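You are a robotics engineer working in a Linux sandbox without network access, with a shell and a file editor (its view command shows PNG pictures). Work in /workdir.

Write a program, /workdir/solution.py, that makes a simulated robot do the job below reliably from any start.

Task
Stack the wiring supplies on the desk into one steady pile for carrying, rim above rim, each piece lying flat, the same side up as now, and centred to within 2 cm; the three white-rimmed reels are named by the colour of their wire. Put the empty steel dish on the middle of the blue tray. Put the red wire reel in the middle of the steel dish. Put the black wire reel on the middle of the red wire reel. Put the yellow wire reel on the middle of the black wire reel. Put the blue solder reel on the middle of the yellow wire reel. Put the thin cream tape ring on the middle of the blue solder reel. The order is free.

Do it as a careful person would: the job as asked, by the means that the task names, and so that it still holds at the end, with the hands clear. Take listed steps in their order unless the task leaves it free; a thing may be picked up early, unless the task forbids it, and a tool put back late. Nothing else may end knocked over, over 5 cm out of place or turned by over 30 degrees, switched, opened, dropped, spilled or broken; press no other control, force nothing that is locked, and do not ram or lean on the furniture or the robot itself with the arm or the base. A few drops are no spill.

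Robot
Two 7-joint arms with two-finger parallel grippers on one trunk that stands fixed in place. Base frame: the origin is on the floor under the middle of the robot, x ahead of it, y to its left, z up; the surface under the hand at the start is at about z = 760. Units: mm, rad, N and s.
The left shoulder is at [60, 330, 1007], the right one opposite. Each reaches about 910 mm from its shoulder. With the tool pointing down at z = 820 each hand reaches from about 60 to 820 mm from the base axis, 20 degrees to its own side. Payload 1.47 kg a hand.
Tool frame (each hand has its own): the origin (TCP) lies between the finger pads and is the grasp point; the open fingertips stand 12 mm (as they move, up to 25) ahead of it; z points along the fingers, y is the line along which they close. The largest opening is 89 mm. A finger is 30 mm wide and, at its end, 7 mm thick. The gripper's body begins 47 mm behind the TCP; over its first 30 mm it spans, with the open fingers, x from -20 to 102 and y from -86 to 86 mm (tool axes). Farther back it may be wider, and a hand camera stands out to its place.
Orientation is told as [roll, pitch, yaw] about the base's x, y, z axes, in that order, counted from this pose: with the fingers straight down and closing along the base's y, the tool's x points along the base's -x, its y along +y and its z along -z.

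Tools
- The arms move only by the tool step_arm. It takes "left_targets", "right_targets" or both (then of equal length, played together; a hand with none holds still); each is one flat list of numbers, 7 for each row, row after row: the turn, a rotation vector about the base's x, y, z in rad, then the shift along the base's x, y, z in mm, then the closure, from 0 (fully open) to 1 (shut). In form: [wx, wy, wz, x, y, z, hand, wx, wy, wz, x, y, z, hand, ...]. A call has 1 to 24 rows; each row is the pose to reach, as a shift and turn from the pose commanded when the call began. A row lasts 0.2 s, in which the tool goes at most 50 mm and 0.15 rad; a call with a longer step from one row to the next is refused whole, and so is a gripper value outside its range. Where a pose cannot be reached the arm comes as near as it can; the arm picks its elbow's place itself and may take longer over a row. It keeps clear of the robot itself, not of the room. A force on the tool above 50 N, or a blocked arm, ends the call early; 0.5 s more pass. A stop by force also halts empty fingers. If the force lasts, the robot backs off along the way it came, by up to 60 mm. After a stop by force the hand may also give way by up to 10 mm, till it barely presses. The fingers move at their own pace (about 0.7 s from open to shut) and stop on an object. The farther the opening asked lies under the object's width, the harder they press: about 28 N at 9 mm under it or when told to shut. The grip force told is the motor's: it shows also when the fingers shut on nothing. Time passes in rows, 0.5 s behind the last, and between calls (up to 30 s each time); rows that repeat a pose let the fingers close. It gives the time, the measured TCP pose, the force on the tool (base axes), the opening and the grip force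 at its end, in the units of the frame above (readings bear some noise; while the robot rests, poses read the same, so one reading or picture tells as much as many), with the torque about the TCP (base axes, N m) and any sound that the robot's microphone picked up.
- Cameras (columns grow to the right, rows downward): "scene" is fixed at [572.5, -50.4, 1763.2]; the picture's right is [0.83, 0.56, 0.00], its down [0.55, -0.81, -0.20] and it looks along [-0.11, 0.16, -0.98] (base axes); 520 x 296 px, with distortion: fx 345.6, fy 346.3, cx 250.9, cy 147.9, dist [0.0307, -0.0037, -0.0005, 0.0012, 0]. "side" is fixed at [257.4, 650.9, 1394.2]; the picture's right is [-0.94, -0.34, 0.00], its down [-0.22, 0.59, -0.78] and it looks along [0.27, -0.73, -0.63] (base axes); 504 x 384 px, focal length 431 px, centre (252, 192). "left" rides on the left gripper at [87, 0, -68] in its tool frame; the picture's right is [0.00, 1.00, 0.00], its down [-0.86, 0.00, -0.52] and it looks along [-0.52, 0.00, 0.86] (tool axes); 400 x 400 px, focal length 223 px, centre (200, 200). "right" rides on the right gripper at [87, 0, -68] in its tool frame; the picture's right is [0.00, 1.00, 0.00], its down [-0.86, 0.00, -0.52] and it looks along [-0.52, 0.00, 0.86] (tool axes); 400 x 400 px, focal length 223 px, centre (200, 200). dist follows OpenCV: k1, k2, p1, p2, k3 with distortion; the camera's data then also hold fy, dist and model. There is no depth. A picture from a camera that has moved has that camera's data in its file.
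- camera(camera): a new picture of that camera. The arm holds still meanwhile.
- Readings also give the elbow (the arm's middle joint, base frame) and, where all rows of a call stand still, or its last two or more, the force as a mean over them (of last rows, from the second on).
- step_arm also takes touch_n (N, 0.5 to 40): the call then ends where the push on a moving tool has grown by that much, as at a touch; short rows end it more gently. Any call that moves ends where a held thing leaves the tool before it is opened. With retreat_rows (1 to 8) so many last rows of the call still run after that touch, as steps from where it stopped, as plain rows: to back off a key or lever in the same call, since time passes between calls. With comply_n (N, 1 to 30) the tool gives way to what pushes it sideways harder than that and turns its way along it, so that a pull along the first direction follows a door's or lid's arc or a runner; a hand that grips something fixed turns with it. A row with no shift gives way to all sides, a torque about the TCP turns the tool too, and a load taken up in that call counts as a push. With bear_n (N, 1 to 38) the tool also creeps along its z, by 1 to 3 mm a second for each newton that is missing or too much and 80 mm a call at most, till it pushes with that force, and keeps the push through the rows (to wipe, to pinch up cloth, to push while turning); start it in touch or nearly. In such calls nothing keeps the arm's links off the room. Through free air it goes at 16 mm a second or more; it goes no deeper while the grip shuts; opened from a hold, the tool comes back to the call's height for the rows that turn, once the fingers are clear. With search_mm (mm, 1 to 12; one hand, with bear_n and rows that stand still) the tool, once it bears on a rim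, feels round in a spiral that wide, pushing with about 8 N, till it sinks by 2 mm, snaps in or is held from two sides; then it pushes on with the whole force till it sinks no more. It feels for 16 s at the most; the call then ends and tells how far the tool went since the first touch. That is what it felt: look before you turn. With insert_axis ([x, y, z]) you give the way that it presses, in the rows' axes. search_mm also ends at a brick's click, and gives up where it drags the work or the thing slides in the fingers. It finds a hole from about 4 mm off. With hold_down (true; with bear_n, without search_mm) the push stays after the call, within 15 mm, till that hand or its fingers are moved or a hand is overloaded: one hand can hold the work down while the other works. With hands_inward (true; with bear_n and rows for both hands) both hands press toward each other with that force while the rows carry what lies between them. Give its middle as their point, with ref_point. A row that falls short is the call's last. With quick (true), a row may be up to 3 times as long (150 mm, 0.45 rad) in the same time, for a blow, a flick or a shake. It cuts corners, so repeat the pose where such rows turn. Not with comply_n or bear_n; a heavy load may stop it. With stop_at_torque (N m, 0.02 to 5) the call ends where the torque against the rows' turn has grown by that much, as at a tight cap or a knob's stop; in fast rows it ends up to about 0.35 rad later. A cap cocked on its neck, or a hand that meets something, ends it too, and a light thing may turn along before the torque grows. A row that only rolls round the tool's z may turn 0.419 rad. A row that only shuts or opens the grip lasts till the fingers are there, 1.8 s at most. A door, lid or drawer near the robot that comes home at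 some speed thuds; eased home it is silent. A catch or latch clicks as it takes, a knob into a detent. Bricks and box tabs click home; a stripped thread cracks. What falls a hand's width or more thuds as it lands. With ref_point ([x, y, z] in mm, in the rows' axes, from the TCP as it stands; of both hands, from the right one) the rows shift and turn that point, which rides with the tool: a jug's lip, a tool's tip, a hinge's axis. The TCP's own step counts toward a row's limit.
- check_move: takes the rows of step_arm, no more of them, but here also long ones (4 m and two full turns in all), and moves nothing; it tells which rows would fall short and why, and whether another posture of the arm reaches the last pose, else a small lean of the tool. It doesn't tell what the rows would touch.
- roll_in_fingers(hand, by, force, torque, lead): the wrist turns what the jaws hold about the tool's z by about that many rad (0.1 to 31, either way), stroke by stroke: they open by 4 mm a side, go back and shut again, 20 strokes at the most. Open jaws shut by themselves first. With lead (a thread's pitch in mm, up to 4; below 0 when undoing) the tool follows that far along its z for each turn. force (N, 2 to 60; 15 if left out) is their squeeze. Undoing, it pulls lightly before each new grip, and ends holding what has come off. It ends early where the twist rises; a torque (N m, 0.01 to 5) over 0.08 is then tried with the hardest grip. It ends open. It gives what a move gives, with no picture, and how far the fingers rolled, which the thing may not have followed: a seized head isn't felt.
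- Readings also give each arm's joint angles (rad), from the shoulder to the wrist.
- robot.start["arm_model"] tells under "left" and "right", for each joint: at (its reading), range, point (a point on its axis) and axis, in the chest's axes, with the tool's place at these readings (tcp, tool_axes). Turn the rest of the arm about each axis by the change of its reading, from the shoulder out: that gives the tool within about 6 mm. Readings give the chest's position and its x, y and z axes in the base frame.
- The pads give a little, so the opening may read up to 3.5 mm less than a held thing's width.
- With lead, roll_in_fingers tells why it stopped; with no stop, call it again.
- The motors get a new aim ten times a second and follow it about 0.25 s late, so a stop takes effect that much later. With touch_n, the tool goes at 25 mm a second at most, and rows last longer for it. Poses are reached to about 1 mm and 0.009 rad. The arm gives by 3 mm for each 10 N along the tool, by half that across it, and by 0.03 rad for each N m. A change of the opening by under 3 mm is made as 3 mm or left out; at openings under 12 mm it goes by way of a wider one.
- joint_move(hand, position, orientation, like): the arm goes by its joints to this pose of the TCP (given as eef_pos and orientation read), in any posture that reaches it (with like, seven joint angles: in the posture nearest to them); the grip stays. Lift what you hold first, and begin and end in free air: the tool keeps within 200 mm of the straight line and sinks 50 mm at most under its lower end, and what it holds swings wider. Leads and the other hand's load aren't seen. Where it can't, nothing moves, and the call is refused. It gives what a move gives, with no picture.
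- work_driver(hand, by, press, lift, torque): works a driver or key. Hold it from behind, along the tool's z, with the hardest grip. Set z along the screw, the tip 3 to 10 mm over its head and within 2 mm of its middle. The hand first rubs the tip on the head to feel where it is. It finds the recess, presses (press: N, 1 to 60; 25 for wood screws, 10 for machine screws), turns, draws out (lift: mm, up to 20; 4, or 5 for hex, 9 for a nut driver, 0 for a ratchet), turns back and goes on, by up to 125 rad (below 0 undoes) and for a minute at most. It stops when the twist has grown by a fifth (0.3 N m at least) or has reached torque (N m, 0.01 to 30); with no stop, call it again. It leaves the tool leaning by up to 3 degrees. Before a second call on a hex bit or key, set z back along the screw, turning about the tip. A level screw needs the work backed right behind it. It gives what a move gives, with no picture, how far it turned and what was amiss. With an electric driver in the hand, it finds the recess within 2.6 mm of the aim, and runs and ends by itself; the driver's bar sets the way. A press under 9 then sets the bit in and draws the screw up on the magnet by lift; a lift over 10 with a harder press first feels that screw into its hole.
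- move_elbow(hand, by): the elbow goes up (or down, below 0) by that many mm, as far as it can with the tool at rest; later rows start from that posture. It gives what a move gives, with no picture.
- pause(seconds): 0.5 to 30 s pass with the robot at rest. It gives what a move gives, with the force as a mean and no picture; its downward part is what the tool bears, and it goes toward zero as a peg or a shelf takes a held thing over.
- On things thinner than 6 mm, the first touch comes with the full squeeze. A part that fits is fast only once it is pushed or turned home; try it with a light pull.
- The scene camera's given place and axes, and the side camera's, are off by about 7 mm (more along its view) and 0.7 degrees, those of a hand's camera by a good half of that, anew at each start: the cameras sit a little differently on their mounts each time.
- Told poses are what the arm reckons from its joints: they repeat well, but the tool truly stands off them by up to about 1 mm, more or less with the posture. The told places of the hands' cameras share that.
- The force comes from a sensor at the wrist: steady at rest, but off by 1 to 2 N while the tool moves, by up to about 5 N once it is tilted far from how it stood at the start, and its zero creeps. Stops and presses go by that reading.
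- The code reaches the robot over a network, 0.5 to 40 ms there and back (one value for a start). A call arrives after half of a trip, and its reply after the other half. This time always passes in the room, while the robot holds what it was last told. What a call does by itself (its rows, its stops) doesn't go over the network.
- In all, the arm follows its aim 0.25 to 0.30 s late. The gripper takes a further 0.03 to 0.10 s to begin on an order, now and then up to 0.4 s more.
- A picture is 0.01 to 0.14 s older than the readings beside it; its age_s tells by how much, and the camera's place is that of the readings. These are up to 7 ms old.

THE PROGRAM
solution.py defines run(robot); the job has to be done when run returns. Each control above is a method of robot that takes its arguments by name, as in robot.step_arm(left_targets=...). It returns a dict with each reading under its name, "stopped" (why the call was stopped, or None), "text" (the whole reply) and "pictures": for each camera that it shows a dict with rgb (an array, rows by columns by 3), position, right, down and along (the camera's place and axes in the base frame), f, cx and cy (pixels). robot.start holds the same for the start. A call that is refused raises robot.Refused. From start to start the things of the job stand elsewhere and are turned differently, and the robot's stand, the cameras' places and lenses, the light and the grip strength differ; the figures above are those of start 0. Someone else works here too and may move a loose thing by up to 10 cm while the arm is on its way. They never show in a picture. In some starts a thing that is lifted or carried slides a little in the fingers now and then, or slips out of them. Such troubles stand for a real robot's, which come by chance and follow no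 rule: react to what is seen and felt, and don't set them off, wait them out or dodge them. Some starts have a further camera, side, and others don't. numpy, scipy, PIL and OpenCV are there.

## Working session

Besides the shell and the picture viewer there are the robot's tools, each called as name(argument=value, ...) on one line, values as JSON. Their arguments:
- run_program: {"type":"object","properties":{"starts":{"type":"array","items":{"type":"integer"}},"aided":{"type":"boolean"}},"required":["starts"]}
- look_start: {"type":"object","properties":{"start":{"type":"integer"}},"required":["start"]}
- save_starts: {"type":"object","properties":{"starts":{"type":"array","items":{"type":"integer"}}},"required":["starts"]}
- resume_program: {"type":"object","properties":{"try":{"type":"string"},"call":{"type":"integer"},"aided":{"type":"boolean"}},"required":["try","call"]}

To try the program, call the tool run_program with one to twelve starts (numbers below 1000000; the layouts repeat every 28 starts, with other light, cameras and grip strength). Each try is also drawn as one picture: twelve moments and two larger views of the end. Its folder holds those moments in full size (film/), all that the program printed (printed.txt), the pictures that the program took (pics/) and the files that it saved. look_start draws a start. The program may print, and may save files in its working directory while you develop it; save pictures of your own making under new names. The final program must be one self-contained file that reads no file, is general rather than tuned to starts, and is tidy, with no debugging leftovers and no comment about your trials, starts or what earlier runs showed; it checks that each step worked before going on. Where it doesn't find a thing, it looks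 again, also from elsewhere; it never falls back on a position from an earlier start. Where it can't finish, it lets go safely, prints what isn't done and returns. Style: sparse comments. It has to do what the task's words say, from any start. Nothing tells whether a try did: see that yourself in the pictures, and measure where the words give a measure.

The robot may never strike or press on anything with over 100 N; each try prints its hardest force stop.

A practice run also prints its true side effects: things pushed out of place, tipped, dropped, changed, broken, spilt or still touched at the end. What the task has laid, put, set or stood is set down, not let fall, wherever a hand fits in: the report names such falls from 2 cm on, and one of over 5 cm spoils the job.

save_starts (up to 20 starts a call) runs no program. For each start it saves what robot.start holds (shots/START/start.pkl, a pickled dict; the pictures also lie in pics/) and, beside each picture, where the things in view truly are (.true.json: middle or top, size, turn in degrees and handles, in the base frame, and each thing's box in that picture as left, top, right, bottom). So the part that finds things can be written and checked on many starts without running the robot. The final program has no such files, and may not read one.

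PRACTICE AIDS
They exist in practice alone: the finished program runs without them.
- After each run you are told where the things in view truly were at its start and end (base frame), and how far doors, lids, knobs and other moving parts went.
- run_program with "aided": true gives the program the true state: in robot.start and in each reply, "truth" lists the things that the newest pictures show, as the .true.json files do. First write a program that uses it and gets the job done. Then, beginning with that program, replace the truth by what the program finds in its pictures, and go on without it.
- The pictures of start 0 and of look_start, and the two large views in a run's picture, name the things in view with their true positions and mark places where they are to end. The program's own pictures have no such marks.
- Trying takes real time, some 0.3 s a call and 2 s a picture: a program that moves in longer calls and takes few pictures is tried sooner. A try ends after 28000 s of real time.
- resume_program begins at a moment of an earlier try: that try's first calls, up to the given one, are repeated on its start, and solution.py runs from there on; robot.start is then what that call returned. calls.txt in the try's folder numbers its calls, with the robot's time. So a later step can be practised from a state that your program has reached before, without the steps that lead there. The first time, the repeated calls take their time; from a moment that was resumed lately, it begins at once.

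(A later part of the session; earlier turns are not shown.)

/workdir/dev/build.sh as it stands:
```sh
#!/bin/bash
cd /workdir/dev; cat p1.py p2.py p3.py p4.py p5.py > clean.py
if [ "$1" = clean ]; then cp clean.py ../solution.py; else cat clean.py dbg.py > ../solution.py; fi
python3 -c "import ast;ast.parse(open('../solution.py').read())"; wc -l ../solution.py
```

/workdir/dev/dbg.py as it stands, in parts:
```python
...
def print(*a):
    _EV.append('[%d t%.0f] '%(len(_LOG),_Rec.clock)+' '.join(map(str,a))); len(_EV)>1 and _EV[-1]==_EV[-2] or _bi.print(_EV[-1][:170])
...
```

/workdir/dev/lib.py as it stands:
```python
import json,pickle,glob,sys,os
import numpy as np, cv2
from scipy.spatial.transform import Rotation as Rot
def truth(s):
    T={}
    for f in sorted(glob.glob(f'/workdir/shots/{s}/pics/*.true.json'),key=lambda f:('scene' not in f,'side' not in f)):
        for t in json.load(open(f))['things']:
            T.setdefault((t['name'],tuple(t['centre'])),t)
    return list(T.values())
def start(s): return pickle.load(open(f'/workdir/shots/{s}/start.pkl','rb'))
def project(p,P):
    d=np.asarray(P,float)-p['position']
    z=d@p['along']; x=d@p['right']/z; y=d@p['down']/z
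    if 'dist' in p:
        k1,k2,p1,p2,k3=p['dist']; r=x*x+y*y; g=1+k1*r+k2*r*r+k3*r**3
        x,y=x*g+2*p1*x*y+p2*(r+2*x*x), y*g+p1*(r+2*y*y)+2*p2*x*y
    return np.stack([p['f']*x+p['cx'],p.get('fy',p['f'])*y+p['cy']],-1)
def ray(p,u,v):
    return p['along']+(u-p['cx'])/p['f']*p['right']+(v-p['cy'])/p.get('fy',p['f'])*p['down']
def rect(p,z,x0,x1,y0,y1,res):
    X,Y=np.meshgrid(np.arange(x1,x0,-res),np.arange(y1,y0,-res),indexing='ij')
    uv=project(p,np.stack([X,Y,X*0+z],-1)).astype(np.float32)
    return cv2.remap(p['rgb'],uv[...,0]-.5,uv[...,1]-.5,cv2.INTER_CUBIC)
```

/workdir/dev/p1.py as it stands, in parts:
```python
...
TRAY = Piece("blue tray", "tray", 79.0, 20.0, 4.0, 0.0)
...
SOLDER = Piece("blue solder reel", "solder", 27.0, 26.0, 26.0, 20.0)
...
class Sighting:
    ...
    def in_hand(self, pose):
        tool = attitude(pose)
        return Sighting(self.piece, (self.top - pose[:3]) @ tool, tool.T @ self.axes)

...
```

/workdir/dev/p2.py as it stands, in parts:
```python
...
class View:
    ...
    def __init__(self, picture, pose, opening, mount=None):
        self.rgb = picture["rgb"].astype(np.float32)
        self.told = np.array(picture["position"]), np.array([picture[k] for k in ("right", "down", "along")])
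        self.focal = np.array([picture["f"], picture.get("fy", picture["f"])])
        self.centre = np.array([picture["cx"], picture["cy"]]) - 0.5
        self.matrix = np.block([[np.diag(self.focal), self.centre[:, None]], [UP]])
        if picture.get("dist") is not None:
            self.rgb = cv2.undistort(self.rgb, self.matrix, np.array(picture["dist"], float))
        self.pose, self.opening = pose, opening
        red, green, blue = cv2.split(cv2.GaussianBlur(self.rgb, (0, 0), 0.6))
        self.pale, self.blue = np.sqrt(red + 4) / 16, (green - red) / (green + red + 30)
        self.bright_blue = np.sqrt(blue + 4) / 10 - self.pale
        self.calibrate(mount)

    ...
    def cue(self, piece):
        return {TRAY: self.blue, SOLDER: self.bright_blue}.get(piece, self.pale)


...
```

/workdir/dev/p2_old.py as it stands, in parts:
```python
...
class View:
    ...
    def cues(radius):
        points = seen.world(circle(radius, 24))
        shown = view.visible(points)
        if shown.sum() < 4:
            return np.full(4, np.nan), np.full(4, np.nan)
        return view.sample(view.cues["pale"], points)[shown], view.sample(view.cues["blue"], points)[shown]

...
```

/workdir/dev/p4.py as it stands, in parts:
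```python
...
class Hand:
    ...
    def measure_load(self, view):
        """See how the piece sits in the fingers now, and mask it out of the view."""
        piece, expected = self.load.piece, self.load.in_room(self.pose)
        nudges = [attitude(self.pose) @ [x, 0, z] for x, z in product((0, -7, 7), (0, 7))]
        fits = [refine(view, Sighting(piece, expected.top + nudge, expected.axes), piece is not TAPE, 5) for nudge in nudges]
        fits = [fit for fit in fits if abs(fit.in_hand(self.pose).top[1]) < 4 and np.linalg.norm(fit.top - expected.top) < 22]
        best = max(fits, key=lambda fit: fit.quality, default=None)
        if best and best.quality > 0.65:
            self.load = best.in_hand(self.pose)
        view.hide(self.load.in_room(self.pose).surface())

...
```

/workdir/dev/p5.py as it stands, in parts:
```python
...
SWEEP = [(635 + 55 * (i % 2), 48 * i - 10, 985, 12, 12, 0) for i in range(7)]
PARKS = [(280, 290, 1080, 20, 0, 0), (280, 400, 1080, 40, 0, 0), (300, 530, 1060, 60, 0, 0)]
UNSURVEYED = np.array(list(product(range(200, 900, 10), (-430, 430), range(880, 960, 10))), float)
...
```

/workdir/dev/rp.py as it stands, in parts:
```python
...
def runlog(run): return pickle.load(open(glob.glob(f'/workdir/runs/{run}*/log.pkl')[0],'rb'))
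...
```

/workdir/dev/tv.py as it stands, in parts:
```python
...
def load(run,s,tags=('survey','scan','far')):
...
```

View /workdir/dev/o.png

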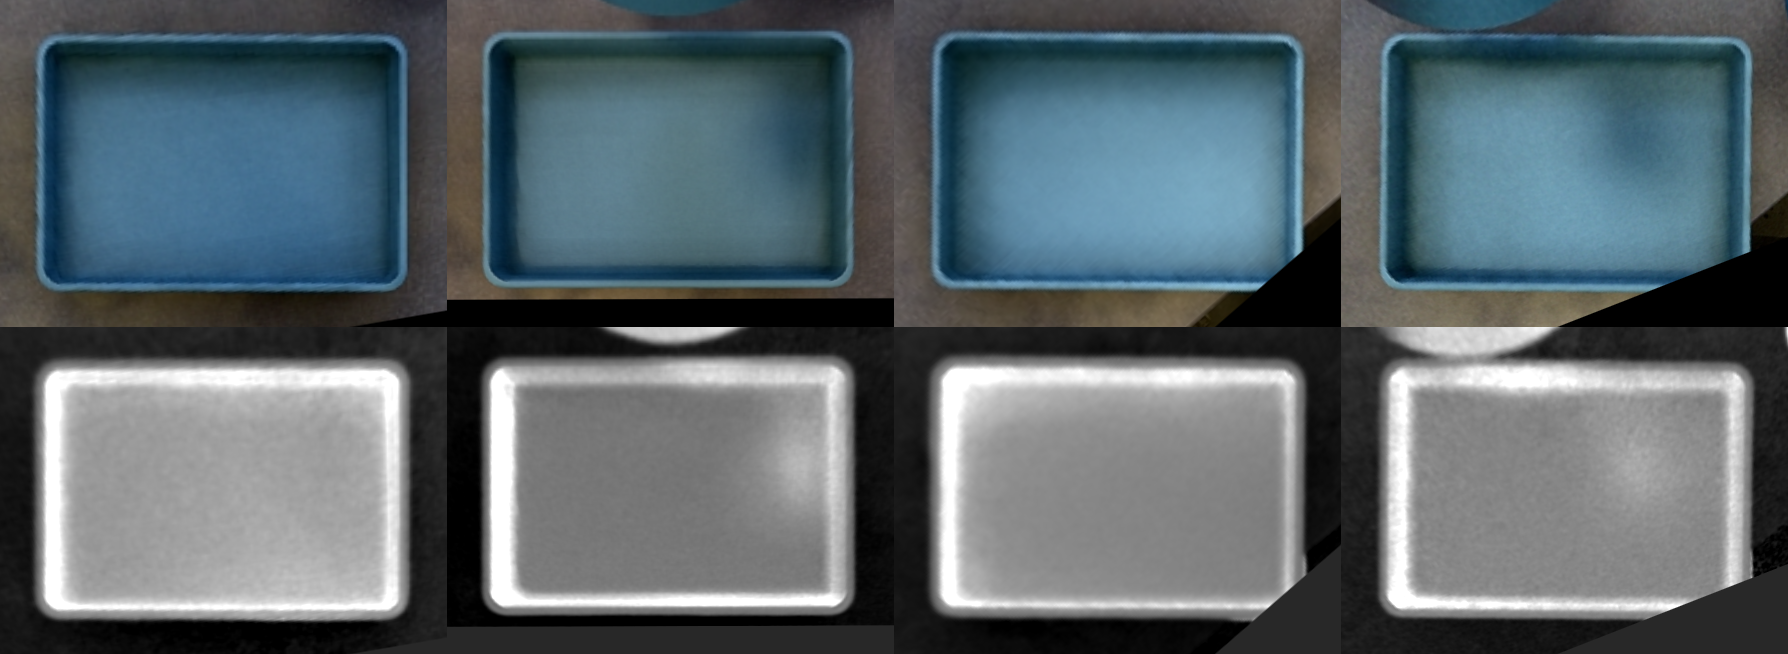

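```bash
cd /workdir/dev; python3 - <<'E'
s=open('p2.py').read()
s=s.replace("""        self.bright_blue = np.sqrt(blue + 4) / 10 - self.pale
""","""        self.blue -= np.median(self.blue)
        self.cues = {TRAY: np.minimum(self.blue, 0.15), SOLDER: np.sqrt(blue + 4) / 10 - self.pale}
""")
s=s.replace("""        return {TRAY: self.blue, SOLDER: self.bright_blue}.get(piece, self.pale)""","""        return self.cues.get(piece, self.pale)""")
open('p2.py','w').write(s)
s=open('p4.py').read()
s=s.replace("""            self.load = best.in_hand(self.pose)
""","""            now = best.in_hand(self.pose)
            self.load.top[1] = now.top[1]
            if np.linalg.norm(now.top - self.load.top) > 3.5 or np.linalg.norm(now.axes[:, 2] - self.load.axes[:, 2]) > 0.06:
                self.load = now
""")
open('p4.py','w').write(s)
s=open('p5.py').read()
s=s.replace("(300, 530, 1060, 60, 0, 0)","(280, 530, 1080, 60, 0, 0)")
open('p5.py','w').write(s)
E
python3 t5.py | grep -E "look_at|stack|lower|^2 |^4 "; python3 t3.py | grep -E "dish sup|dish over|check"; python3 tv.py o.png 1 6 21; ./build.sh
```

```text
2 tour px1.8 ['0.7/-0.6', '0.2/0.7', '2.9/0.1', '0.2/-1.0']
4 tour px1.3 ['-0.0/-0.6', '2.4/0.1', '3.1/0.1', '1.5/-0.5']
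55 look_at px1.0 ['-0.0/-0.3', '0.7/-0.1', '0.8/-0.3', '1.0/-0.3']
66 stack px0.7 ['-0.5/-0.4', '-1.2/-0.2', '0.9/-0.4', '2.2/-0.4']
68 lower px0.6 ['-0.8/-0.6', '0.1/0.3', '1.2/-0.6', None]
2 tour px1.3 ['0.8/-0.1', '-0.5/-0.1', '0.8/-0.4', '2.1/-0.2']
54 look_at px1.0 ['0.6/-0.2', '-0.2/-0.1', '0.6/-0.3', '1.6/-0.3']
65 stack px0.7 ['0.7/-0.4', '-0.2/-0.2', '-0.4/-0.5', '0.5/-0.4']
67 lower px0.6 ['1.2/-0.3', '0.8/0.3', '-0.7/-0.9', '-5.3/-1.1']
dish support   held [-0.2  1.1  0.9] tilt 2.4 q0.89 s0.64 [([-0.5, 1.4], 1.0, 0.67)]
dish over   held [ 0.9  1.2 -0.4] tilt 1.6 q0.80 s0.64 [([-2.3, 0.8], 0.95, 0.54)]
dish check [([0.0, 1.7], 1.0, 1.0)] z 0.8 tilt 0.9 tray [([-0.0, 1.2], 1.0, 0.9)]
red check [([5.2, -1.9], 1.0, 1.0)] z 2.9 tilt 0.5 tray [([0.5, 0.5], 1.0, 0.89)]
black check [([1.0, 1.1], 0.99, 1.0)] z 2.1 tilt 1.5 tray [([1.8, 0.9], 1.0, 0.86)]
yellow check [([0.4, 1.3], 0.99, 1.0)] z 2.5 tilt 0.7 tray [([-0.1, 0.9], 1.0, 0.65)]
solder check [([1.0, 1.3], 1.0, 1.0)] z 0.9 tilt 2.0 tray [([0.0, 1.0], 1.0, 0.67)]
tape check [([-0.1, 1.2], 1.0, 1.0)] z 3.5 tilt 0.8 tray [([-0.3, 1.2], 1.0, 0.81)]
1 [2.7, 1.2, 1.1, 0.6, 0.6, 0.2, 3.6] t 1.3 7.4 3.4 0.1 23186 3609
6 [1.6, 1.7, 1.0, 0.7, 1.1, 0.9, 0.5] t 1.2 7.2 3.7 0.1 31788 3461
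21 [1.5, 3.1, 1.0, 1.9, 2.0, 0.9, 2.6] t 1.1 7.2 3.6 0.1 25335 4197
1094 ../solution.py
```

run_program(starts=[29,53,39,49,33,48])

```text
start 29: the program ran to its end; ended at 995 s after 216 calls; force stops 0; side effects: none; picture: runs/009_start29/film.png
truly, at the start (base frame, mm): steel dish middle [403.0, 223.0, 776.0], turned 172.0 degrees; parts tray middle [363.0, -223.0, 770.0], turned 67.0 degrees; wire reel middle [604.0, -1.0, 776.0], turned -167.0 degrees; wire reel middle [510.0, -190.0, 776.0], turned 90.0 degrees; wire reel middle [597.0, -160.0, 776.0], turned -91.0 degrees; solder reel middle [337.0, -48.0, 773.0], turned -1.0 degrees; tape roll middle [837.0, 282.0, 762.0], turned -17.0 degrees; charging lead middle [517.0, 281.0, 762.0]; charging lead plug middle [598.0, 236.0, 763.0], turned -82.0 degrees; screen wipe middle [625.0, 150.0, 763.0], its own corners [[649.0, 134.0, 762.0], [646.0, 169.0, 762.0], [601.0, 166.0, 767.0], [605.0, 131.0, 771.0]], 100% lying open; screen wipe middle [628.0, 129.0, 762.0], its own corners [[668.0, 123.0, 760.0], [620.0, 168.0, 761.0], [590.0, 134.0, 771.0], [636.0, 89.0, 762.0]], 100% lying open; screen wipe middle [651.0, 121.0, 761.0], its own corners [[689.0, 108.0, 761.0], [678.0, 151.0, 760.0], [614.0, 134.0, 765.0], [625.0, 91.0, 763.0]], 100% lying open; microfibre cloth middle [447.0, -418.0, 761.0], its own corners [[548.0, -498.0, 761.0], [529.0, -322.0, 761.0], [352.0, -340.0, 761.0], [371.0, -516.0, 761.0]], 100% lying open; lens film card middle [621.0, 330.0, 761.0], turned 75.0 degrees; lens protector pack middle [718.0, 254.0, 807.0], turned 105.0 degrees; screen protector sleeve middle [606.0, 375.0, 763.0], turned 85.0 degrees
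truly, at the end (base frame, mm): steel dish middle [362.0, -223.0, 780.0], turned 124.0 degrees; parts tray middle [363.0, -223.0, 770.0], turned 67.0 degrees; wire reel middle [362.0, -223.0, 784.0], turned 174.0 degrees; wire reel middle [362.0, -223.0, 816.0], turned 81.0 degrees; wire reel middle [362.0, -222.0, 848.0], turned -92.0 degrees; solder reel middle [363.0, -222.0, 877.0], turned -35.0 degrees; tape roll middle [837.0, 282.0, 762.0], turned -17.0 degrees; microfibre cloth middle [447.0, -418.0, 761.0], its own corners [[548.0, -498.0, 761.0], [529.0, -322.0, 761.0], [352.0, -340.0, 761.0], [371.0, -516.0, 761.0]], 100% lying open; charging lead middle [517.0, 281.0, 762.0]; video signal meter middle [540.0, 570.0, 992.0], turned 85.0 degrees; channel dial middle [565.0, 586.0, 985.0], turned to 0.0 degrees (shut 0.0, open 180.0)
truly, parts that move: channel dial turns from 0 (shut) to 180 (open) degrees: 0 at the start, 0 to 0 on the way, 0 at the end; flight stack case lid turns from 0 (shut) to 170 (open) degrees: -0 at the start, -0 to -0 on the way, -0 at the end; first drone motor bell turns from 0 (shut) to 360 (open) degrees: -0 at the start, -0 to -0 on the way, -0 at the end; second drone motor bell turns from 0 (shut) to 360 (open) degrees: 0 at the start, 0 to 0 on the way, 0 at the end
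[81 t182] Setback: the red wire reel is not where it was
[147 t304] Setback: the blue solder reel slipped out of the fingers
[169 t341] Setback: there is no room to take the tape ring
[173 t376] Setback: there is no room to take the tape ring
[175 t402] Setback: there is no room to take the tape ring
[177 t430] Setback: there is no room to take the tape ring
[179 t459] Setback: there is no room to take the tape ring
[181 t487] Setback: there is no room to take the tape ring
[183 t516] Setback: there is no room to take the tape ring
[185 t545] Setback: there is no room to take the tape ring
[187 t574] Setback: there is no room to take the tape ring
[189 t602] Setback: there is no room to take the tape ring
[191 t631] Setback: there is no room to take the tape ring
[193 t660] Setback: there is no room to take the tape ring
[195 t689] Setback: there is no room to take the tape ring
[197 t718] Setback: there is no room to take the tape ring
[199 t747] Setback: there is no room to take the tape ring
[201 t776] Setback: there is no room to take the tape ring
[203 t804] Setback: there is no room to take the tape ring
[205 t830] Setback: there is no room to take the tape ring
[207 t856] Setback: there is no room to take the tape ring
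[209 t882] Setback: there is no room to take the tape ring
[211 t910] Setback: there is no room to take the tape ring
[213 t937] Setback: there is no room to take the tape ring
[215 t965] Setback: there is no room to take the tape ring
[216 t995] Not done: not on the pile are the tape ring
calls 216 pics 71 cpu 628 wall 1132

start 53: the program ran to its end; ended at 731 s after 195 calls; force stops 0; side effects: none; picture: runs/009_start53/film.png
truly, at the start (base frame, mm): steel dish middle [534.0, 134.0, 776.0], turned 95.0 degrees; parts tray middle [490.0, -70.0, 770.0], turned 90.0 degrees; wire reel middle [614.0, -15.0, 776.0], turned -51.0 degrees; wire reel middle [424.0, -220.0, 776.0], turned -162.0 degrees; wire reel middle [647.0, -154.0, 776.0], turned -20.0 degrees; solder reel middle [392.0, -111.0, 773.0], turned 167.0 degrees; tape roll middle [844.0, 192.0, 762.0], turned -158.0 degrees; charging lead middle [517.0, 231.0, 762.0]; microfibre cloth middle [447.0, -468.0, 761.0], its own corners [[548.0, -548.0, 761.0], [529.0, -372.0, 761.0], [352.0, -390.0, 761.0], [371.0, -566.0, 761.0]], 100% lying open; charging lead plug middle [598.0, 186.0, 763.0], turned -82.0 degrees; screen wipe middle [625.0, 100.0, 763.0], its own corners [[649.0, 84.0, 762.0], [646.0, 119.0, 762.0], [601.0, 116.0, 767.0], [605.0, 81.0, 771.0]], 100% lying open; screen wipe middle [628.0, 79.0, 762.0], its own corners [[668.0, 73.0, 760.0], [620.0, 118.0, 761.0], [590.0, 84.0, 771.0], [636.0, 39.0, 762.0]], 100% lying open; screen wipe middle [651.0, 71.0, 761.0], its own corners [[689.0, 58.0, 761.0], [678.0, 101.0, 760.0], [614.0, 84.0, 765.0], [625.0, 41.0, 763.0]], 100% lying open; lens protector pack middle [718.0, 204.0, 807.0], turned 105.0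 degrees; lens film card middle [621.0, 280.0, 761.0], turned 75.0 degrees; screen wipe middle [649.0, -466.0, 761.0], its own corners [[675.0, -467.0, 763.0], [666.0, -447.0, 763.0], [624.0, -466.0, 761.0], [633.0, -486.0, 761.0]], 100% lying open
truly, at the end (base frame, mm): steel dish middle [491.0, -70.0, 780.0], turned 74.0 degrees; parts tray middle [490.0, -70.0, 770.0], turned 90.0 degrees; wire reel middle [492.0, -69.0, 784.0], turned -42.0 degrees; wire reel middle [491.0, -70.0, 816.0], turned -141.0 degrees; wire reel middle [491.0, -70.0, 848.0], turned 0.0 degrees; solder reel middle [491.0, -71.0, 877.0], turned 177.0 degrees; tape roll middle [844.0, 192.0, 762.0], turned -158.0 degrees; video signal meter middle [540.0, 520.0, 992.0], turned 85.0 degrees; channel dial middle [565.0, 536.0, 985.0], turned to 0.0 degrees (shut 0.0, open 180.0); charging lead middle [517.0, 231.0, 762.0]; microfibre cloth middle [447.0, -468.0, 761.0], its own corners [[548.0, -548.0, 761.0], [529.0, -372.0, 761.0], [352.0, -390.0, 761.0], [371.0, -566.0, 761.0]], 100% lying open
truly, parts that move: channel dial turns from 0 (shut) to 180 (open) degrees: 0 at the start, 0 to 0 on the way, 0 at the end; flight stack case lid turns from 0 (shut) to 170 (open) degrees: -0 at the start, -0 to -0 on the way, -0 at the end; first drone motor bell turns from 0 (shut) to 360 (open) degrees: -0 at the start, -0 to -0 on the way, -0 at the end; second drone motor bell turns from 0 (shut) to 360 (open) degrees: 0 at the start, 0 to 0 on the way, 0 at the end
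[130 t254] Setback: the blue solder reel is not where it was
[147 t282] Setback: there is no room to take the tape ring
[150 t308] Setback: there is no room to take the tape ring
[152 t324] Setback: there is no room to take the tape ring
[154 t342] Setback: there is no room to take the tape ring
[156 t359] Setback: there is no room to take the tape ring
[158 t376] Setback: there is no room to take the tape ring
[160 t394] Setback: there is no room to take the tape ring
[162 t412] Setback: there is no room to take the tape ring
[164 t431] Setback: there is no room to take the tape ring
[166 t450] Setback: there is no room to take the tape ring
[168 t469] Setback: there is no room to take the tape ring
[170 t487] Setback: there is no room to take the tape ring
[172 t506] Setback: there is no room to take the tape ring
[174 t524] Setback: there is no room to take the tape ring
[176 t542] Setback: there is no room to take the tape ring
[178 t560] Setback: there is no room to take the tape ring
[180 t579] Setback: there is no room to take the tape ring
[182 t598] Setback: there is no room to take the tape ring
[184 t616] Setback: there is no room to take the tape ring
[186 t635] Setback: there is no room to take the tape ring
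[188 t654] Setback: there is no room to take the tape ring
[190 t673] Setback: there is no room to take the tape ring
[192 t691] Setback: there is no room to take the tape ring
[194 t710] Setback: there is no room to take the tape ring
[195 t731] Not done: not on the pile are the tape ring
calls 195 pics 69 cpu 423 wall 833

start 39: the program ran to its end; ended at 498 s after 229 calls; force stops 0; side effects: tape ring tipped; picture: runs/009_start39/film.png
truly, at the start (base frame, mm): steel dish middle [474.0, 229.0, 776.0], turned 60.0 degrees; parts tray middle [339.0, -75.0, 770.0], turned 175.0 degrees; wire reel middle [620.0, 50.0, 776.0], turned 90.0 degrees; wire reel middle [414.0, -213.0, 776.0], turned 151.0 degrees; wire reel middle [618.0, -177.0, 776.0], turned 17.0 degrees; solder reel middle [333.0, 39.0, 773.0], turned -162.0 degrees; tape roll middle [828.0, 251.0, 762.0], turned 131.0 degrees; charging lead middle [517.0, 331.0, 762.0]; charging lead plug middle [598.0, 286.0, 763.0], turned -82.0 degrees; screen wipe middle [625.0, 200.0, 763.0], its own corners [[649.0, 184.0, 762.0], [646.0, 219.0, 762.0], [601.0, 216.0, 767.0], [605.0, 181.0, 771.0]], 100% lying open; screen wipe middle [628.0, 179.0, 762.0], its own corners [[668.0, 173.0, 760.0], [620.0, 218.0, 761.0], [590.0, 184.0, 771.0], [636.0, 139.0, 762.0]], 100% lying open; screen wipe middle [651.0, 171.0, 761.0], its own corners [[689.0, 158.0, 761.0], [678.0, 201.0, 760.0], [614.0, 184.0, 765.0], [625.0, 141.0, 763.0]], 100% lying open; lens protector pack middle [718.0, 304.0, 807.0], turned 105.0 degrees; lens film card middle [621.0, 380.0, 761.0], turned 75.0 degrees; screen protector sleeve middle [606.0, 425.0, 763.0], turned 85.0 degrees; phone charger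 middle [734.0, 242.0, 770.0], turned 88.0 degrees
truly, at the end (base frame, mm): steel dish middle [340.0, -73.0, 780.0], turned 100.0 degrees; parts tray middle [339.0, -75.0, 770.0], turned 175.0 degrees; wire reel middle [340.0, -76.0, 784.0], turned 80.0 degrees; wire reel middle [340.0, -76.0, 816.0], turned -179.0 degrees; wire reel middle [340.0, -75.0, 848.0], turned 47.0 degrees; solder reel middle [340.0, -75.0, 877.0], turned -95.0 degrees; tape roll middle [339.0, -75.0, 892.0], turned -6.0 degrees; microfibre cloth middle [447.0, -368.0, 761.0], its own corners [[548.0, -448.0, 761.0], [529.0, -272.0, 761.0], [352.0, -290.0, 761.0], [371.0, -466.0, 761.0]], 100% lying open; charging lead middle [517.0, 331.0, 762.0]; video signal meter middle [540.0, 620.0, 992.0], turned 85.0 degrees; charging lead plug middle [598.0, 286.0, 763.0], turned -82.0 degrees
truly, parts that move: flight stack case lid turns from 0 (shut) to 170 (open) degrees: -0 at the start, -0 to -0 on the way, -0 at the end; first drone motor bell turns from 0 (shut) to 360 (open) degrees: -0 at the start, -0 to -0 on the way, -0 at the end; second drone motor bell turns from 0 (shut) to 360 (open) degrees: 0 at the start, 0 to 0 on the way, 0 at the end
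[140 t280] Setback: the blue solder reel slipped out of the fingers
[196 t423] Setback: the tape ring slipped out of the fingers
[229 t498] The pile is complete.
calls 229 pics 58 cpu 44 wall 367

start 49: the program ran to its end; ended at 201 s after 129 calls; force stops 0; side effects: none; picture: runs/009_start49/film.png
truly, at the start (base frame, mm): steel dish middle [288.0, 220.0, 776.0], turned -127.0 degrees; parts tray middle [293.0, -247.0, 770.0], turned -59.0 degrees; wire reel middle [554.0, -111.0, 776.0], turned -162.0 degrees; wire reel middle [443.0, -289.0, 776.0], turned -140.0 degrees; wire reel middle [588.0, -233.0, 776.0], turned -179.0 degrees; solder reel middle [258.0, -104.0, 773.0], turned 50.0 degrees; tape roll middle [674.0, -51.0, 762.0], turned 55.0 degrees; charging lead middle [467.0, 181.0, 762.0]; charging lead plug middle [548.0, 136.0, 763.0], turned -82.0 degrees; screen wipe middle [575.0, 50.0, 763.0], its own corners [[599.0, 33.0, 762.0], [596.0, 69.0, 762.0], [551.0, 66.0, 767.0], [555.0, 31.0, 771.0]], 100% lying open; microfibre cloth middle [397.0, -518.0, 761.0], its own corners [[498.0, -598.0, 761.0], [479.0, -422.0, 761.0], [302.0, -440.0, 761.0], [321.0, -616.0, 761.0]], 100% lying open; screen wipe middle [578.0, 28.0, 762.0], its own corners [[618.0, 23.0, 760.0], [570.0, 68.0, 761.0], [540.0, 34.0, 771.0], [586.0, -11.0, 762.0]], 100% lying open; lens protector pack middle [668.0, 154.0, 807.0], turned 105.0 degrees; screen wipe middle [601.0, 21.0, 761.0], its own corners [[639.0, 8.0, 761.0], [628.0, 50.0, 760.0], [564.0, 33.0, 765.0], [575.0, -9.0, 763.0]], 100% lying open; lens film card middle [571.0, 229.0, 761.0], turned 75.0 degrees; screen wipe middle [599.0, -517.0, 761.0], its own corners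 [[624.0, -517.0, 763.0], [616.0, -497.0, 763.0], [574.0, -516.0, 761.0], [583.0, -536.0, 761.0]], 100% lying open
truly, at the end (base frame, mm): steel dish middle [288.0, 220.0, 776.0], turned -127.0 degrees; parts tray middle [293.0, -247.0, 770.0], turned -59.0 degrees; wire reel middle [554.0, -111.0, 776.0], turned -162.0 degrees; wire reel middle [443.0, -289.0, 776.0], turned -140.0 degrees; wire reel middle [588.0, -233.0, 776.0], turned -179.0 degrees; solder reel middle [258.0, -104.0, 773.0], turned 50.0 degrees; tape roll middle [674.0, -51.0, 762.0], turned 55.0 degrees; meter power switch middle [514.0, 440.0, 987.0], turned to -18.0 degrees (shut -18.0, open 18.0); video signal meter middle [490.0, 470.0, 992.0], turned 85.0 degrees; channel dial middle [515.0, 486.0, 985.0], turned to 0.0 degrees (shut 0.0, open 180.0); screen wipe middle [578.0, 28.0, 762.0], its own corners [[618.0, 23.0, 760.0], [570.0, 68.0, 761.0], [540.0, 34.0, 771.0], [586.0, -11.0, 762.0]], 100% lying open; screen wipe middle [575.0, 50.0, 763.0], its own corners [[599.0, 33.0, 762.0], [596.0, 69.0, 762.0], [551.0, 66.0, 767.0], [555.0, 31.0, 771.0]], 100% lying open; screen wipe middle [601.0, 21.0, 761.0], its own corners [[639.0, 8.0, 761.0], [628.0, 50.0, 760.0], [564.0, 33.0, 765.0], [575.0, -9.0, 763.0]], 100% lying open; charging lead plug middle [548.0, 136.0, 763.0], turned -82.0 degrees; suction cup middle [672.0, 27.0, 770.0], turned 90.0 degrees; charging lead middle [467.0, 181.0, 762.0]
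truly, parts that move: meter power switch turns from -18 (shut) to 18 (open) degrees: -18 at the start, -18 to -18 on the way, -18 at the end; channel dial turns from 0 (shut) to 180 (open) degrees: 0 at the start, 0 to 0 on the way, 0 at the end
[6 t12] Setback: the right hand didn't arrive (out of reach)
[11 t20] Setback: the right hand didn't arrive (out of reach)
[16 t28] Setback: the right hand didn't arrive (out of reach)
[21 t36] Setback: the right hand didn't arrive (out of reach)
[26 t43] Setback: the right hand didn't arrive (out of reach)
[31 t51] Setback: the right hand didn't arrive (out of reach)
[36 t59] Setback: the right hand didn't arrive (out of reach)
[41 t66] Setback: the right hand didn't arrive (out of reach)
[46 t74] Setback: the right hand didn't arrive (out of reach)
[51 t82] Setback: the right hand didn't arrive (out of reach)
[56 t89] Setback: the right hand didn't arrive (out of reach)
[61 t97] Setback: the right hand didn't arrive (out of reach)
[66 t105] Setback: the right hand didn't arrive (out of reach)
[71 t112] Setback: the right hand didn't arrive (out of reach)
[76 t120] Setback: the right hand didn't arrive (out of reach)
[81 t128] Setback: the right hand didn't arrive (out of reach)
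[86 t135] Setback: the right hand didn't arrive (out of reach)
[91 t143] Setback: the right hand didn't arrive (out of reach)
[96 t151] Setback: the right hand didn't arrive (out of reach)
[101 t159] Setback: the right hand didn't arrive (out of reach)
[106 t166] Setback: the right hand didn't arrive (out of reach)
[111 t174] Setback: the right hand didn't arrive (out of reach)
[116 t182] Setback: the right hand didn't arrive (out of reach)
[121 t189] Setback: the right hand didn't arrive (out of reach)
[126 t197] Setback: the right hand didn't arrive (out of reach)
[127 t199] Setback: the right hand didn't arrive (out of reach)
[128 t200] Setback: the right hand didn't arrive (out of reach)
[129 t201] Setback: the right hand didn't arrive (out of reach)
[129 t201] Not done: not on the pile are the steel dish, red wire reel, black wire reel, yellow wire reel, blue solder reel, tape ring
calls 129 pics 50 cpu 5 wall 122

start 33: the program ran to its end; ended at 694 s after 338 calls; force stops 0; side effects: none; picture: runs/009_start33/film.png
truly, at the start (base frame, mm): steel dish middle [296.0, 144.0, 776.0], turned -125.0 degrees; parts tray middle [410.0, -72.0, 770.0], turned -4.0 degrees; wire reel middle [570.0, 0.0, 776.0], turned 90.0 degrees; wire reel middle [384.0, -199.0, 776.0], turned 71.0 degrees; wire reel middle [571.0, -111.0, 776.0], turned -17.0 degrees; solder reel middle [289.0, 14.0, 773.0], turned 115.0 degrees; tape roll middle [598.0, 208.0, 762.0], turned 134.0 degrees; screen wipe middle [575.0, 150.0, 763.0], its own corners [[599.0, 134.0, 762.0], [596.0, 169.0, 762.0], [551.0, 166.0, 767.0], [555.0, 131.0, 771.0]], 100% lying open; screen wipe middle [578.0, 129.0, 762.0], its own corners [[618.0, 123.0, 760.0], [570.0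, 168.0, 761.0], [540.0, 134.0, 771.0], [586.0, 89.0, 762.0]], 100% lying open; charging lead middle [467.0, 281.0, 762.0]; charging lead plug middle [548.0, 236.0, 763.0], turned -82.0 degrees; screen wipe middle [601.0, 121.0, 761.0], its own corners [[639.0, 108.0, 761.0], [628.0, 151.0, 760.0], [564.0, 134.0, 765.0], [575.0, 91.0, 763.0]], 100% lying open; lens protector pack middle [668.0, 254.0, 807.0], turned 105.0 degrees; microfibre cloth middle [397.0, -418.0, 761.0], its own corners [[498.0, -498.0, 761.0], [479.0, -322.0, 761.0], [302.0, -340.0, 761.0], [321.0, -516.0, 761.0]], 100% lying open; suction cup middle [672.0, 127.0, 770.0], turned 90.0 degrees; lens film card middle [571.0, 330.0, 761.0], turned 75.0 degrees
truly, at the end (base frame, mm): steel dish middle [410.0, -72.0, 780.0], turned -67.0 degrees; parts tray middle [410.0, -71.0, 770.0], turned -4.0 degrees; wire reel middle [409.0, -73.0, 784.0], turned 96.0 degrees; wire reel middle [493.0, -80.0, 789.0], turned 131.0 degrees; wire reel middle [571.0, -111.0, 776.0], turned -17.0 degrees; solder reel middle [289.0, 14.0, 773.0], turned 115.0 degrees; tape roll middle [598.0, 208.0, 762.0], turned 134.0 degrees; microfibre cloth middle [397.0, -418.0, 761.0], its own corners [[498.0, -498.0, 761.0], [479.0, -322.0, 761.0], [302.0, -340.0, 761.0], [321.0, -516.0, 761.0]], 100% lying open; charging lead middle [467.0, 281.0, 762.0]; charging lead plug middle [548.0, 236.0, 763.0], turned -82.0 degrees; screen protector sleeve middle [556.0, 375.0, 763.0], turned 85.0 degrees; lens film card middle [571.0, 330.0, 761.0], turned 75.0 degrees; screen protector sleeve middle [577.0, 378.0, 765.0], turned 84.0 degrees
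truly, parts that move: flight stack case lid turns from 0 (shut) to 170 (open) degrees: -0 at the start, -0 to -0 on the way, -0 at the end; first drone motor bell turns from 0 (shut) to 360 (open) degrees: -0 at the start, -0 to -0 on the way, -0 at the end; second drone motor bell turns from 0 (shut) to 360 (open) degrees: 0 at the start, 0 to 0 on the way, 0 at the end
[102 t216] Setback: the black wire reel slipped out of the fingers
[117 t245] Setback: the black wire reel slipped out of the fingers
[180 t362] Setback: the black wire reel is not where it was
[188 t380] Setback: the black wire reel is not where it was
[194 t392] Setback: the black wire reel is not where it was
[200 t403] Setback: the black wire reel is not where it was
[208 t420] Setback: the black wire reel is not where it was
[214 t432] Setback: the black wire reel is not where it was
[222 t449] Setback: the black wire reel is not where it was
[228 t462] Setback: the black wire reel is not where it was
[234 t473] Setback: the black wire reel is not where it was
[243 t491] Setback: the black wire reel is not where it was
[251 t508] Setback: the black wire reel is not where it was
[257 t520] Setback: the black wire reel is not where it was
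[265 t537] Setback: the black wire reel is not where it was
[271 t550] Setback: the black wire reel is not where it was
[279 t566] Setback: the black wire reel is not where it was
[285 t579] Setback: the black wire reel is not where it was
[293 t596] Setback: the black wire reel is not where it was
[300 t609] Setback: the black wire reel is not where it was
[308 t627] Setback: the black wire reel is not where it was
[314 t639] Setback: the black wire reel is not where it was
[322 t656] Setback: the black wire reel is not where it was
[328 t669] Setback: the black wire reel is not where it was
[336 t686] Setback: the black wire reel is not where it was
[338 t694] Not done: not on the pile are the black wire reel, yellow wire reel, blue solder reel, tape ring
calls 338 pics 120 cpu 50 wall 470

start 48: the program ran to its end; ended at 317 s after 167 calls; force stops 0; side effects: none; picture: runs/009_start48/film.png
truly, at the start (base frame, mm): steel dish middle [357.0, 258.0, 776.0], turned 120.0 degrees; parts tray middle [490.0, 30.0, 770.0], turned 90.0 degrees; wire reel middle [603.0, 91.0, 776.0], turned 68.0 degrees; wire reel middle [510.0, -116.0, 776.0], turned -82.0 degrees; wire reel middle [658.0, -85.0, 776.0], turned -47.0 degrees; solder reel middle [355.0, -15.0, 773.0], turned 101.0 degrees; tape roll middle [648.0, 253.0, 762.0], turned -110.0 degrees; charging lead middle [517.0, 331.0, 762.0]; charging lead plug middle [598.0, 286.0, 763.0], turned -82.0 degrees; screen wipe middle [625.0, 200.0, 763.0], its own corners [[649.0, 183.0, 762.0], [646.0, 219.0, 762.0], [601.0, 216.0, 767.0], [605.0, 181.0, 771.0]], 100% lying open; screen wipe middle [628.0, 178.0, 762.0], its own corners [[668.0, 173.0, 760.0], [620.0, 218.0, 761.0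], [590.0, 184.0, 771.0], [636.0, 139.0, 762.0]], 100% lying open; microfibre cloth middle [447.0, -368.0, 761.0], its own corners [[548.0, -448.0, 761.0], [529.0, -272.0, 761.0], [352.0, -290.0, 761.0], [371.0, -466.0, 761.0]], 100% lying open; screen wipe middle [651.0, 171.0, 761.0], its own corners [[689.0, 158.0, 761.0], [678.0, 200.0, 760.0], [614.0, 183.0, 765.0], [625.0, 141.0, 763.0]], 100% lying open; lens film card middle [621.0, 379.0, 761.0], turned 75.0 degrees; lens protector pack middle [718.0, 304.0, 807.0], turned 105.0 degrees; screen wipe middle [649.0, -367.0, 761.0], its own corners [[674.0, -367.0, 763.0], [666.0, -347.0, 763.0], [624.0, -366.0, 761.0], [633.0, -386.0, 761.0]], 100% lying open
truly, at the end (base frame, mm): steel dish middle [491.0, 30.0, 780.0], turned 102.0 degrees; parts tray middle [490.0, 30.0, 770.0], turned 90.0 degrees; wire reel middle [491.0, 30.0, 784.0], turned 56.0 degrees; wire reel middle [491.0, 30.0, 816.0], turned -74.0 degrees; wire reel middle [491.0, 30.0, 848.0], turned -37.0 degrees; solder reel middle [491.0, 29.0, 877.0], turned 92.0 degrees; tape roll middle [490.0, 29.0, 892.0], turned -120.0 degrees; microfibre cloth middle [447.0, -368.0, 761.0], its own corners [[548.0, -448.0, 761.0], [529.0, -272.0, 761.0], [352.0, -290.0, 761.0], [371.0, -466.0, 761.0]], 100% lying open; charging lead middle [517.0, 331.0, 762.0]; charging lead plug middle [598.0, 286.0, 763.0], turned -82.0 degrees
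truly, parts that move: flight stack case lid turns from 0 (shut) to 170 (open) degrees: -0 at the start, -0 to -0 on the way, -0 at the end; first drone motor bell turns from 0 (shut) to 360 (open) degrees: -0 at the start, -0 to -0 on the way, -0 at the end; second drone motor bell turns from 0 (shut) to 360 (open) degrees: 0 at the start, 0 to 0 on the way, 0 at the end
[167 t317] The pile is complete.
calls 167 pics 50 cpu 34 wall 262
```

```bash
cd /workdir/runs; f(){ awk -F'[][ ]' -v a=$2 -v b=$3 '$2>=a && $2<=b' $1/events.txt | cut -c1-${4:-190}; }; f 009_start29 78 86; f 009_start29 140 152; echo; f 009_start39 134 143;  f 009_start39 190 203; echo; f 009_start33 98 120; cd ../dev; python3 - <<'E'
from rp import *
st,L,V=runlog('009_start49')
print(st['right_eef_pos'],st['right_joint angles'],st['right_elbow'])
for n,k,x in L[:6]:
    if n=='step_arm': print(list(k),x['right_eef_pos'],x['right_orientation'],x['right_joint angles'],x['right_elbow'],x['left_eef_pos'],[(a,b) for a,b in x.items() if 'short' in a or 'allow a' in a])
print(L[5][2]['text'][:900])
st,L,V=runlog('009_start39'); print(L[194][2]['text'][:400])
E
```

```text
[78 t172] route ('right', [[280, -530, 1080], [603, -1, 1080], [603, -1, 832, 0, 0, 0]]) cpu0.1
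[81 t182] recognise ('red wire reel', ([520.8, 7.2, 792.0], 100.0, 83.3)) cpu0.0
[81 t182] Setback: the red wire reel is not where it was
[81 t182] plan_grasp ('red wire reel', 'left', [520.8, 7.2, 802.9, 0.0, 0.0, 0.0], 25.0) cpu0.0
[81 t182] route ('right', [[572, -33, 1080], [280, -290, 1080], [280, -290, 1080, -20, 0, 0]]) cpu0.1
[84 t191] route ('left', [[280, 290, 1080], [521, 7, 1080], [521, 7, 832, 0, 0, 0]]) cpu0.1
[141 t294] recognise ('blue solder reel', ([337.1, -48.4, 786.0], 100.0, 100.0)) cpu0.0
[143 t297] feel (False, 'goal', [337.1, -48.4, 787.9, 10.0, 0.0, 0.0], 'short', [0.7, -0.5, -0.8]) cpu0.0
[145 t300] pick ('blue solder reel', [(52.8, [338.1, -48.6, 795.8, 10.2, -0.1, 0.1])]) cpu0.1
[145 t300] plan_setting [362.3, -222.8, 891.0, -20.0, -0.1, 0.0] cpu0.0
[145 t300] route ('right', [[383, -49, 827], [498, -176, 827], [427, -246, 922, -20, 0, 0]]) cpu0.6
[146 t303]    stop: stopped in row 10 (right hand): the held thing left the tool; the commanded pose is now the measured one
[147 t304] Setback: the blue solder reel slipped out of the fingers
[147 t304] route ('right', [[457, -131, 986], [421, -258, 986], [421, -258, 986, -30, 0, 0]]) cpu0.1
[150 t311] recount (5, [362.4, -223.4, 780.0], [361.7, -223.0, 864.0]) cpu0.2
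[150 t311] route ('right', [[420, -258, 986], [356, -45, 986], [356, -45, 962, 10, 0, 0]]) cpu0.1
[152 t314] recognise ('blue solder reel', ([420.0, -77.7, 786.0], 100.0, 100.0)) cpu0.0
[152 t314] plan_grasp ('blue solder reel', 'right', [420.0, -77.7, 787.9, 0.0, 0.0, 0.0], 25.0) cpu0.0

[135 t270] feel (False, 'goal', [332.5, 38.4, 787.9, 50.0, 0.0, 0.0], 'short', [0.5, 0.4, 0.2]) cpu0.0
[137 t273] pick ('blue solder reel', [(54.0, [332.9, 38.3, 795.3, 50.0, -0.2, -0.0])]) cpu0.2
[137 t273] plan_setting [341.1, -76.1, 892.1, -20.0, -0.2, 0.0] cpu0.0
[137 t273] route ('right', [[280, -291, 1080], [280, -400, 1080], [280, -400, 1080, -40, 0, 0]]) cpu0.0
[138 t275] route ('left', [[333, 38, 828], [476, -29, 828], [406, -100, 922, -20, 0, 0]]) cpu0.4
[139 t279]    stop: stopped in row 13 (left hand): the held thing left the tool; the commanded pose is now the measured one
[140 t280] Setback: the blue solder reel slipped out of the fingers
[140 t280] route ('left', [[448, -15, 1080], [280, 290, 1080], [280, 290, 1080, 20, 0, 0]]) cpu0.1
[142 t287] route ('right', [[280, -400, 1080], [406, -75, 1080], [406, -75, 986, 0, 0, 0]]) cpu0.1
[190 t409] pick ('tape ring', [(32.0, [790.2, 158.1, 797.1, 30.4, 20.4, 0.0])]) cpu0.3
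[190 t409] plan_setting [343.2, -75.3, 920.2, 0.0, 20.4, 0.0] cpu0.1
[190 t409] route ('right', [[280, -291, 1080], [280, -400, 1080], [280, -400, 1080, -40, 0, 0]]) cpu0.0
[191 t412] route ('left', [[758, 126, 830], [506, 52, 830], [379, -75, 980, 0, 20, 0]]) cpu0.4
[194 t420] measure_load ([11.2, 0.0, 22.7], 'tilt', 0.5) cpu0.0
[195 t422]    stop: stopped in row 8 (left hand): the held thing left the tool; the commanded pose is now the measured one
[196 t423] Setback: the tape ring slipped out of the fingers
[196 t423] route ('left', [[341, -76, 1080], [280, 290, 1080], [280, 290, 1080, 20, 0, 0]]) cpu0.1
[197 t429] route ('right', [[280, -400, 1079], [406, -75, 1079], [406, -75, 1012, 0, 0, 0]]) cpu0.1
[200 t435] recount (6, [338.3, -75.2, 780.0], [340.9, -75.5, 890.0]) cpu0.3
[200 t435] route ('right', [[405, -75, 1012], [358, -76, 1012], [358, -76, 962, 0, 0, 0]]) cpu0.1
[202 t438] recognise ('tape ring', ([317.7, -163.9, 765.0], 100.0, 100.0)) cpu0.0
[202 t438] plan_grasp ('tape ring', 'left', [318.6, -158.8, 788.7, 80.0, 15.0, 0.0], 16.9) cpu1.1
[202 t438] route ('right', [[358, -76, 1080], [280, -530, 1080], [280, -530, 1080, -60, 0, 0]]) cpu0.1

[98 t209] feel (False, 'goal', [384.0, -199.2, 787.9, -40.0, 0.0, 0.0], 'short', [0.4, 0.3, -0.3]) cpu0.0
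[100 t212] pick ('black wire reel', [(62.8, [384.3, -198.9, 796.1, -39.9, 0.3, 0.1])]) cpu0.1
[100 t212] plan_setting [409.7, -73.4, 827.5, 0.0, 0.3, 0.0] cpu0.0
[100 t212] route ('right', [[384, -199, 852], [479, -73, 852], [479, -73, 858, 0, 0, 0]]) cpu0.2
[101 t214]    stop: stopped in row 11 (right hand): the held thing left the tool; the commanded pose is now the measured one
[102 t216] Setback: the black wire reel slipped out of the fingers
[102 t216] route ('right', [[446, -118, 942], [476, -85, 942], [476, -85, 942, -10, 0, 0]]) cpu0.1
[105 t220] recount (3, [411.0, -71.4, 780.0], [408.9, -73.2, 800.0]) cpu0.2
[105 t220] route ('right', [[476, -85, 962], [402, -206, 962], [402, -206, 962, -20, 0, 0]]) cpu0.1
[107 t224] recognise ('black wire reel', ([416.7, -149.1, 792.0], 100.0, 87.5)) cpu0.0
[107 t224] plan_grasp ('black wire reel', 'right', [416.7, -155.5, 790.3, -90.0, 10.0, 0.0], 21.4) cpu0.4
[108 t225] route ('right', [[402, -206, 963], [417, -156, 963], [417, -156, 834, -90, 10, 0]]) cpu0.1
[111 t232] recognise ('black wire reel', ([416.2, -148.6, 792.0], 100.0, 100.0)) cpu0.0
[113 t236] feel (False, 'goal', [416.2, -155.0, 790.3, -90.0, 10.0, 0.0], 'short', [0.4, 0.0, -0.7]) cpu0.0
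[115 t238] pick ('black wire reel', [(63.2, [417.0, -154.9, 798.2, -90.2, 9.8, 0.0])]) cpu0.7
[115 t238] plan_setting [415.1, -73.2, 829.9, 0.0, 9.8, 0.0] cpu0.0
[115 t238] route ('right', [[417, -155, 830], [466, -118, 830], [466, -73, 874, 0, 10, 0]]) cpu0.1
[116 t244]    stop: stopped in row 24 (right hand): the held thing left the tool; the commanded pose is now the measured one
[117 t245] Setback: the black wire reel slipped out of the fingers
[117 t245] route ('right', [[465, -73, 942], [477, -83, 942], [477, -83, 942, -10, 0, 0]]) cpu0.1
[120 t250] recount (3, [395.2, -70.3, 780.0], [408.9, -73.2, 800.0]) cpu0.2
[120 t250] route ('right', [[477, -83, 962], [436, -153, 962], [436, -153, 962, -10, 0, 0]]) cpu0.1
[472.3, -410.8, 1044.7] [-1.03, -0.281, 0.737, 2.026, 0.194, 1.33, 2.782] [67.9, -273.9, 1298.8]
['left_targets'] [472.3, -410.8, 1044.7] [0.0, 0.0, 0.0] [-1.03, -0.281, 0.737, 2.026, 0.194, 1.33, 2.782] [67.9, -273.9, 1298.8] [279.7, 289.3, 1079.6] [("left joints allow a turn about the tool's z of", [2.443, -6.283])]
['right_targets'] [330.1, -140.3, 1000.3] [-0.002, 0.0, -0.173] [-1.004, -1.37, 0.909, 2.306, 0.951, 1.89, 2.976] [-55.9, -71.1, 1097.0] [279.8, 289.3, 1079.5] [("right joints allow a turn about the tool's z of", [0.349, -6.283])]
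['right_targets'] [499.9, -129.9, 979.8] [0.0, 0.0, -0.173] [-1.504, -1.182, 1.25, 1.864, 1.098, 1.742, 2.983] [92.1, -62.8, 1134.0] [279.7, 289.3, 1079.6] [("right joints allow a turn about the tool's z of", [0.175, -6.283])]
['right_targets'] [482.1, -52.8, 979.3] [0.003, -0.004, -0.178] [-1.669, -1.669, 0.902, 1.758, 1.552, 2.241, 3.063] [130.0, -41.0, 1010.9] [279.7, 289.6, 1079.5] [("right joints allow a turn about the tool's z of", [0.0, -6.109])]
clock: 12.3
left_eef_pos: [279.7, 289.6, 1079.5]
left_orientation: [-0.002, 0.0, 0.347]
left_contact_force: [0.1, 0.2, 0.2]
left_torque: [-0.03, 0.02, 0.0]
left_width: 88.9
left_grip_force: 0.0
left_joint angles: [0.349, -0.883, -0.096, 2.405, -0.073, 1.616, -2.512]
left_elbow: [-120.0, 401.2, 1232.9]
right_eef_pos: [482.1, -52.8, 979.3]
right_orientation: [0.003, -0.004, -0.178]
right_contact_force: [-0.4, 0.3, -0.2]
right_torque: [-0.04, -0.06, 0.0]
right_width: 88.9
right_grip_force: 0.1
right_joint angles: [-1.669, -1.669, 0.902, 1.758, 1.552, 2.241, 3.063]
right_elbow: [130.0, -41.0, 1010.9]
right hand out of reach, approached as far as the arm can: row 5 (row 5: joint 7 at its end (1 is at the shoulder); short by 26.0 mm and 0.0 rad)
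right joints allow a turn about the tool's z of: [0.0, -6.109]
chest position: [0.0, 0.0, 1006.9]
chest axes: [[1.0, 0.0001, -0.0001], [-0.0001, 1.0, 
clock: 422.4
left_eef_pos: [341.2, -75.6, 955.2]
left_orientation: [0.005, -0.349, -0.004]
left_contact_force: [-0.7, -0.3, 0.3]
left_torque: [0.04, -0.1, 0.0]
left_width: 22.8
left_grip_force: 0.0
left_joint angles: [0.492, -0.017, 0.583, 2.157, -0.393, 0.871, -1.834]
left_elbow: [79.9, 286.2, 1301.1]
right_eef_pos: [279.9, -400.1, 1079.2]
right_orientation: [-0.002, 0.002, -0.7]
right_contact_fo
```

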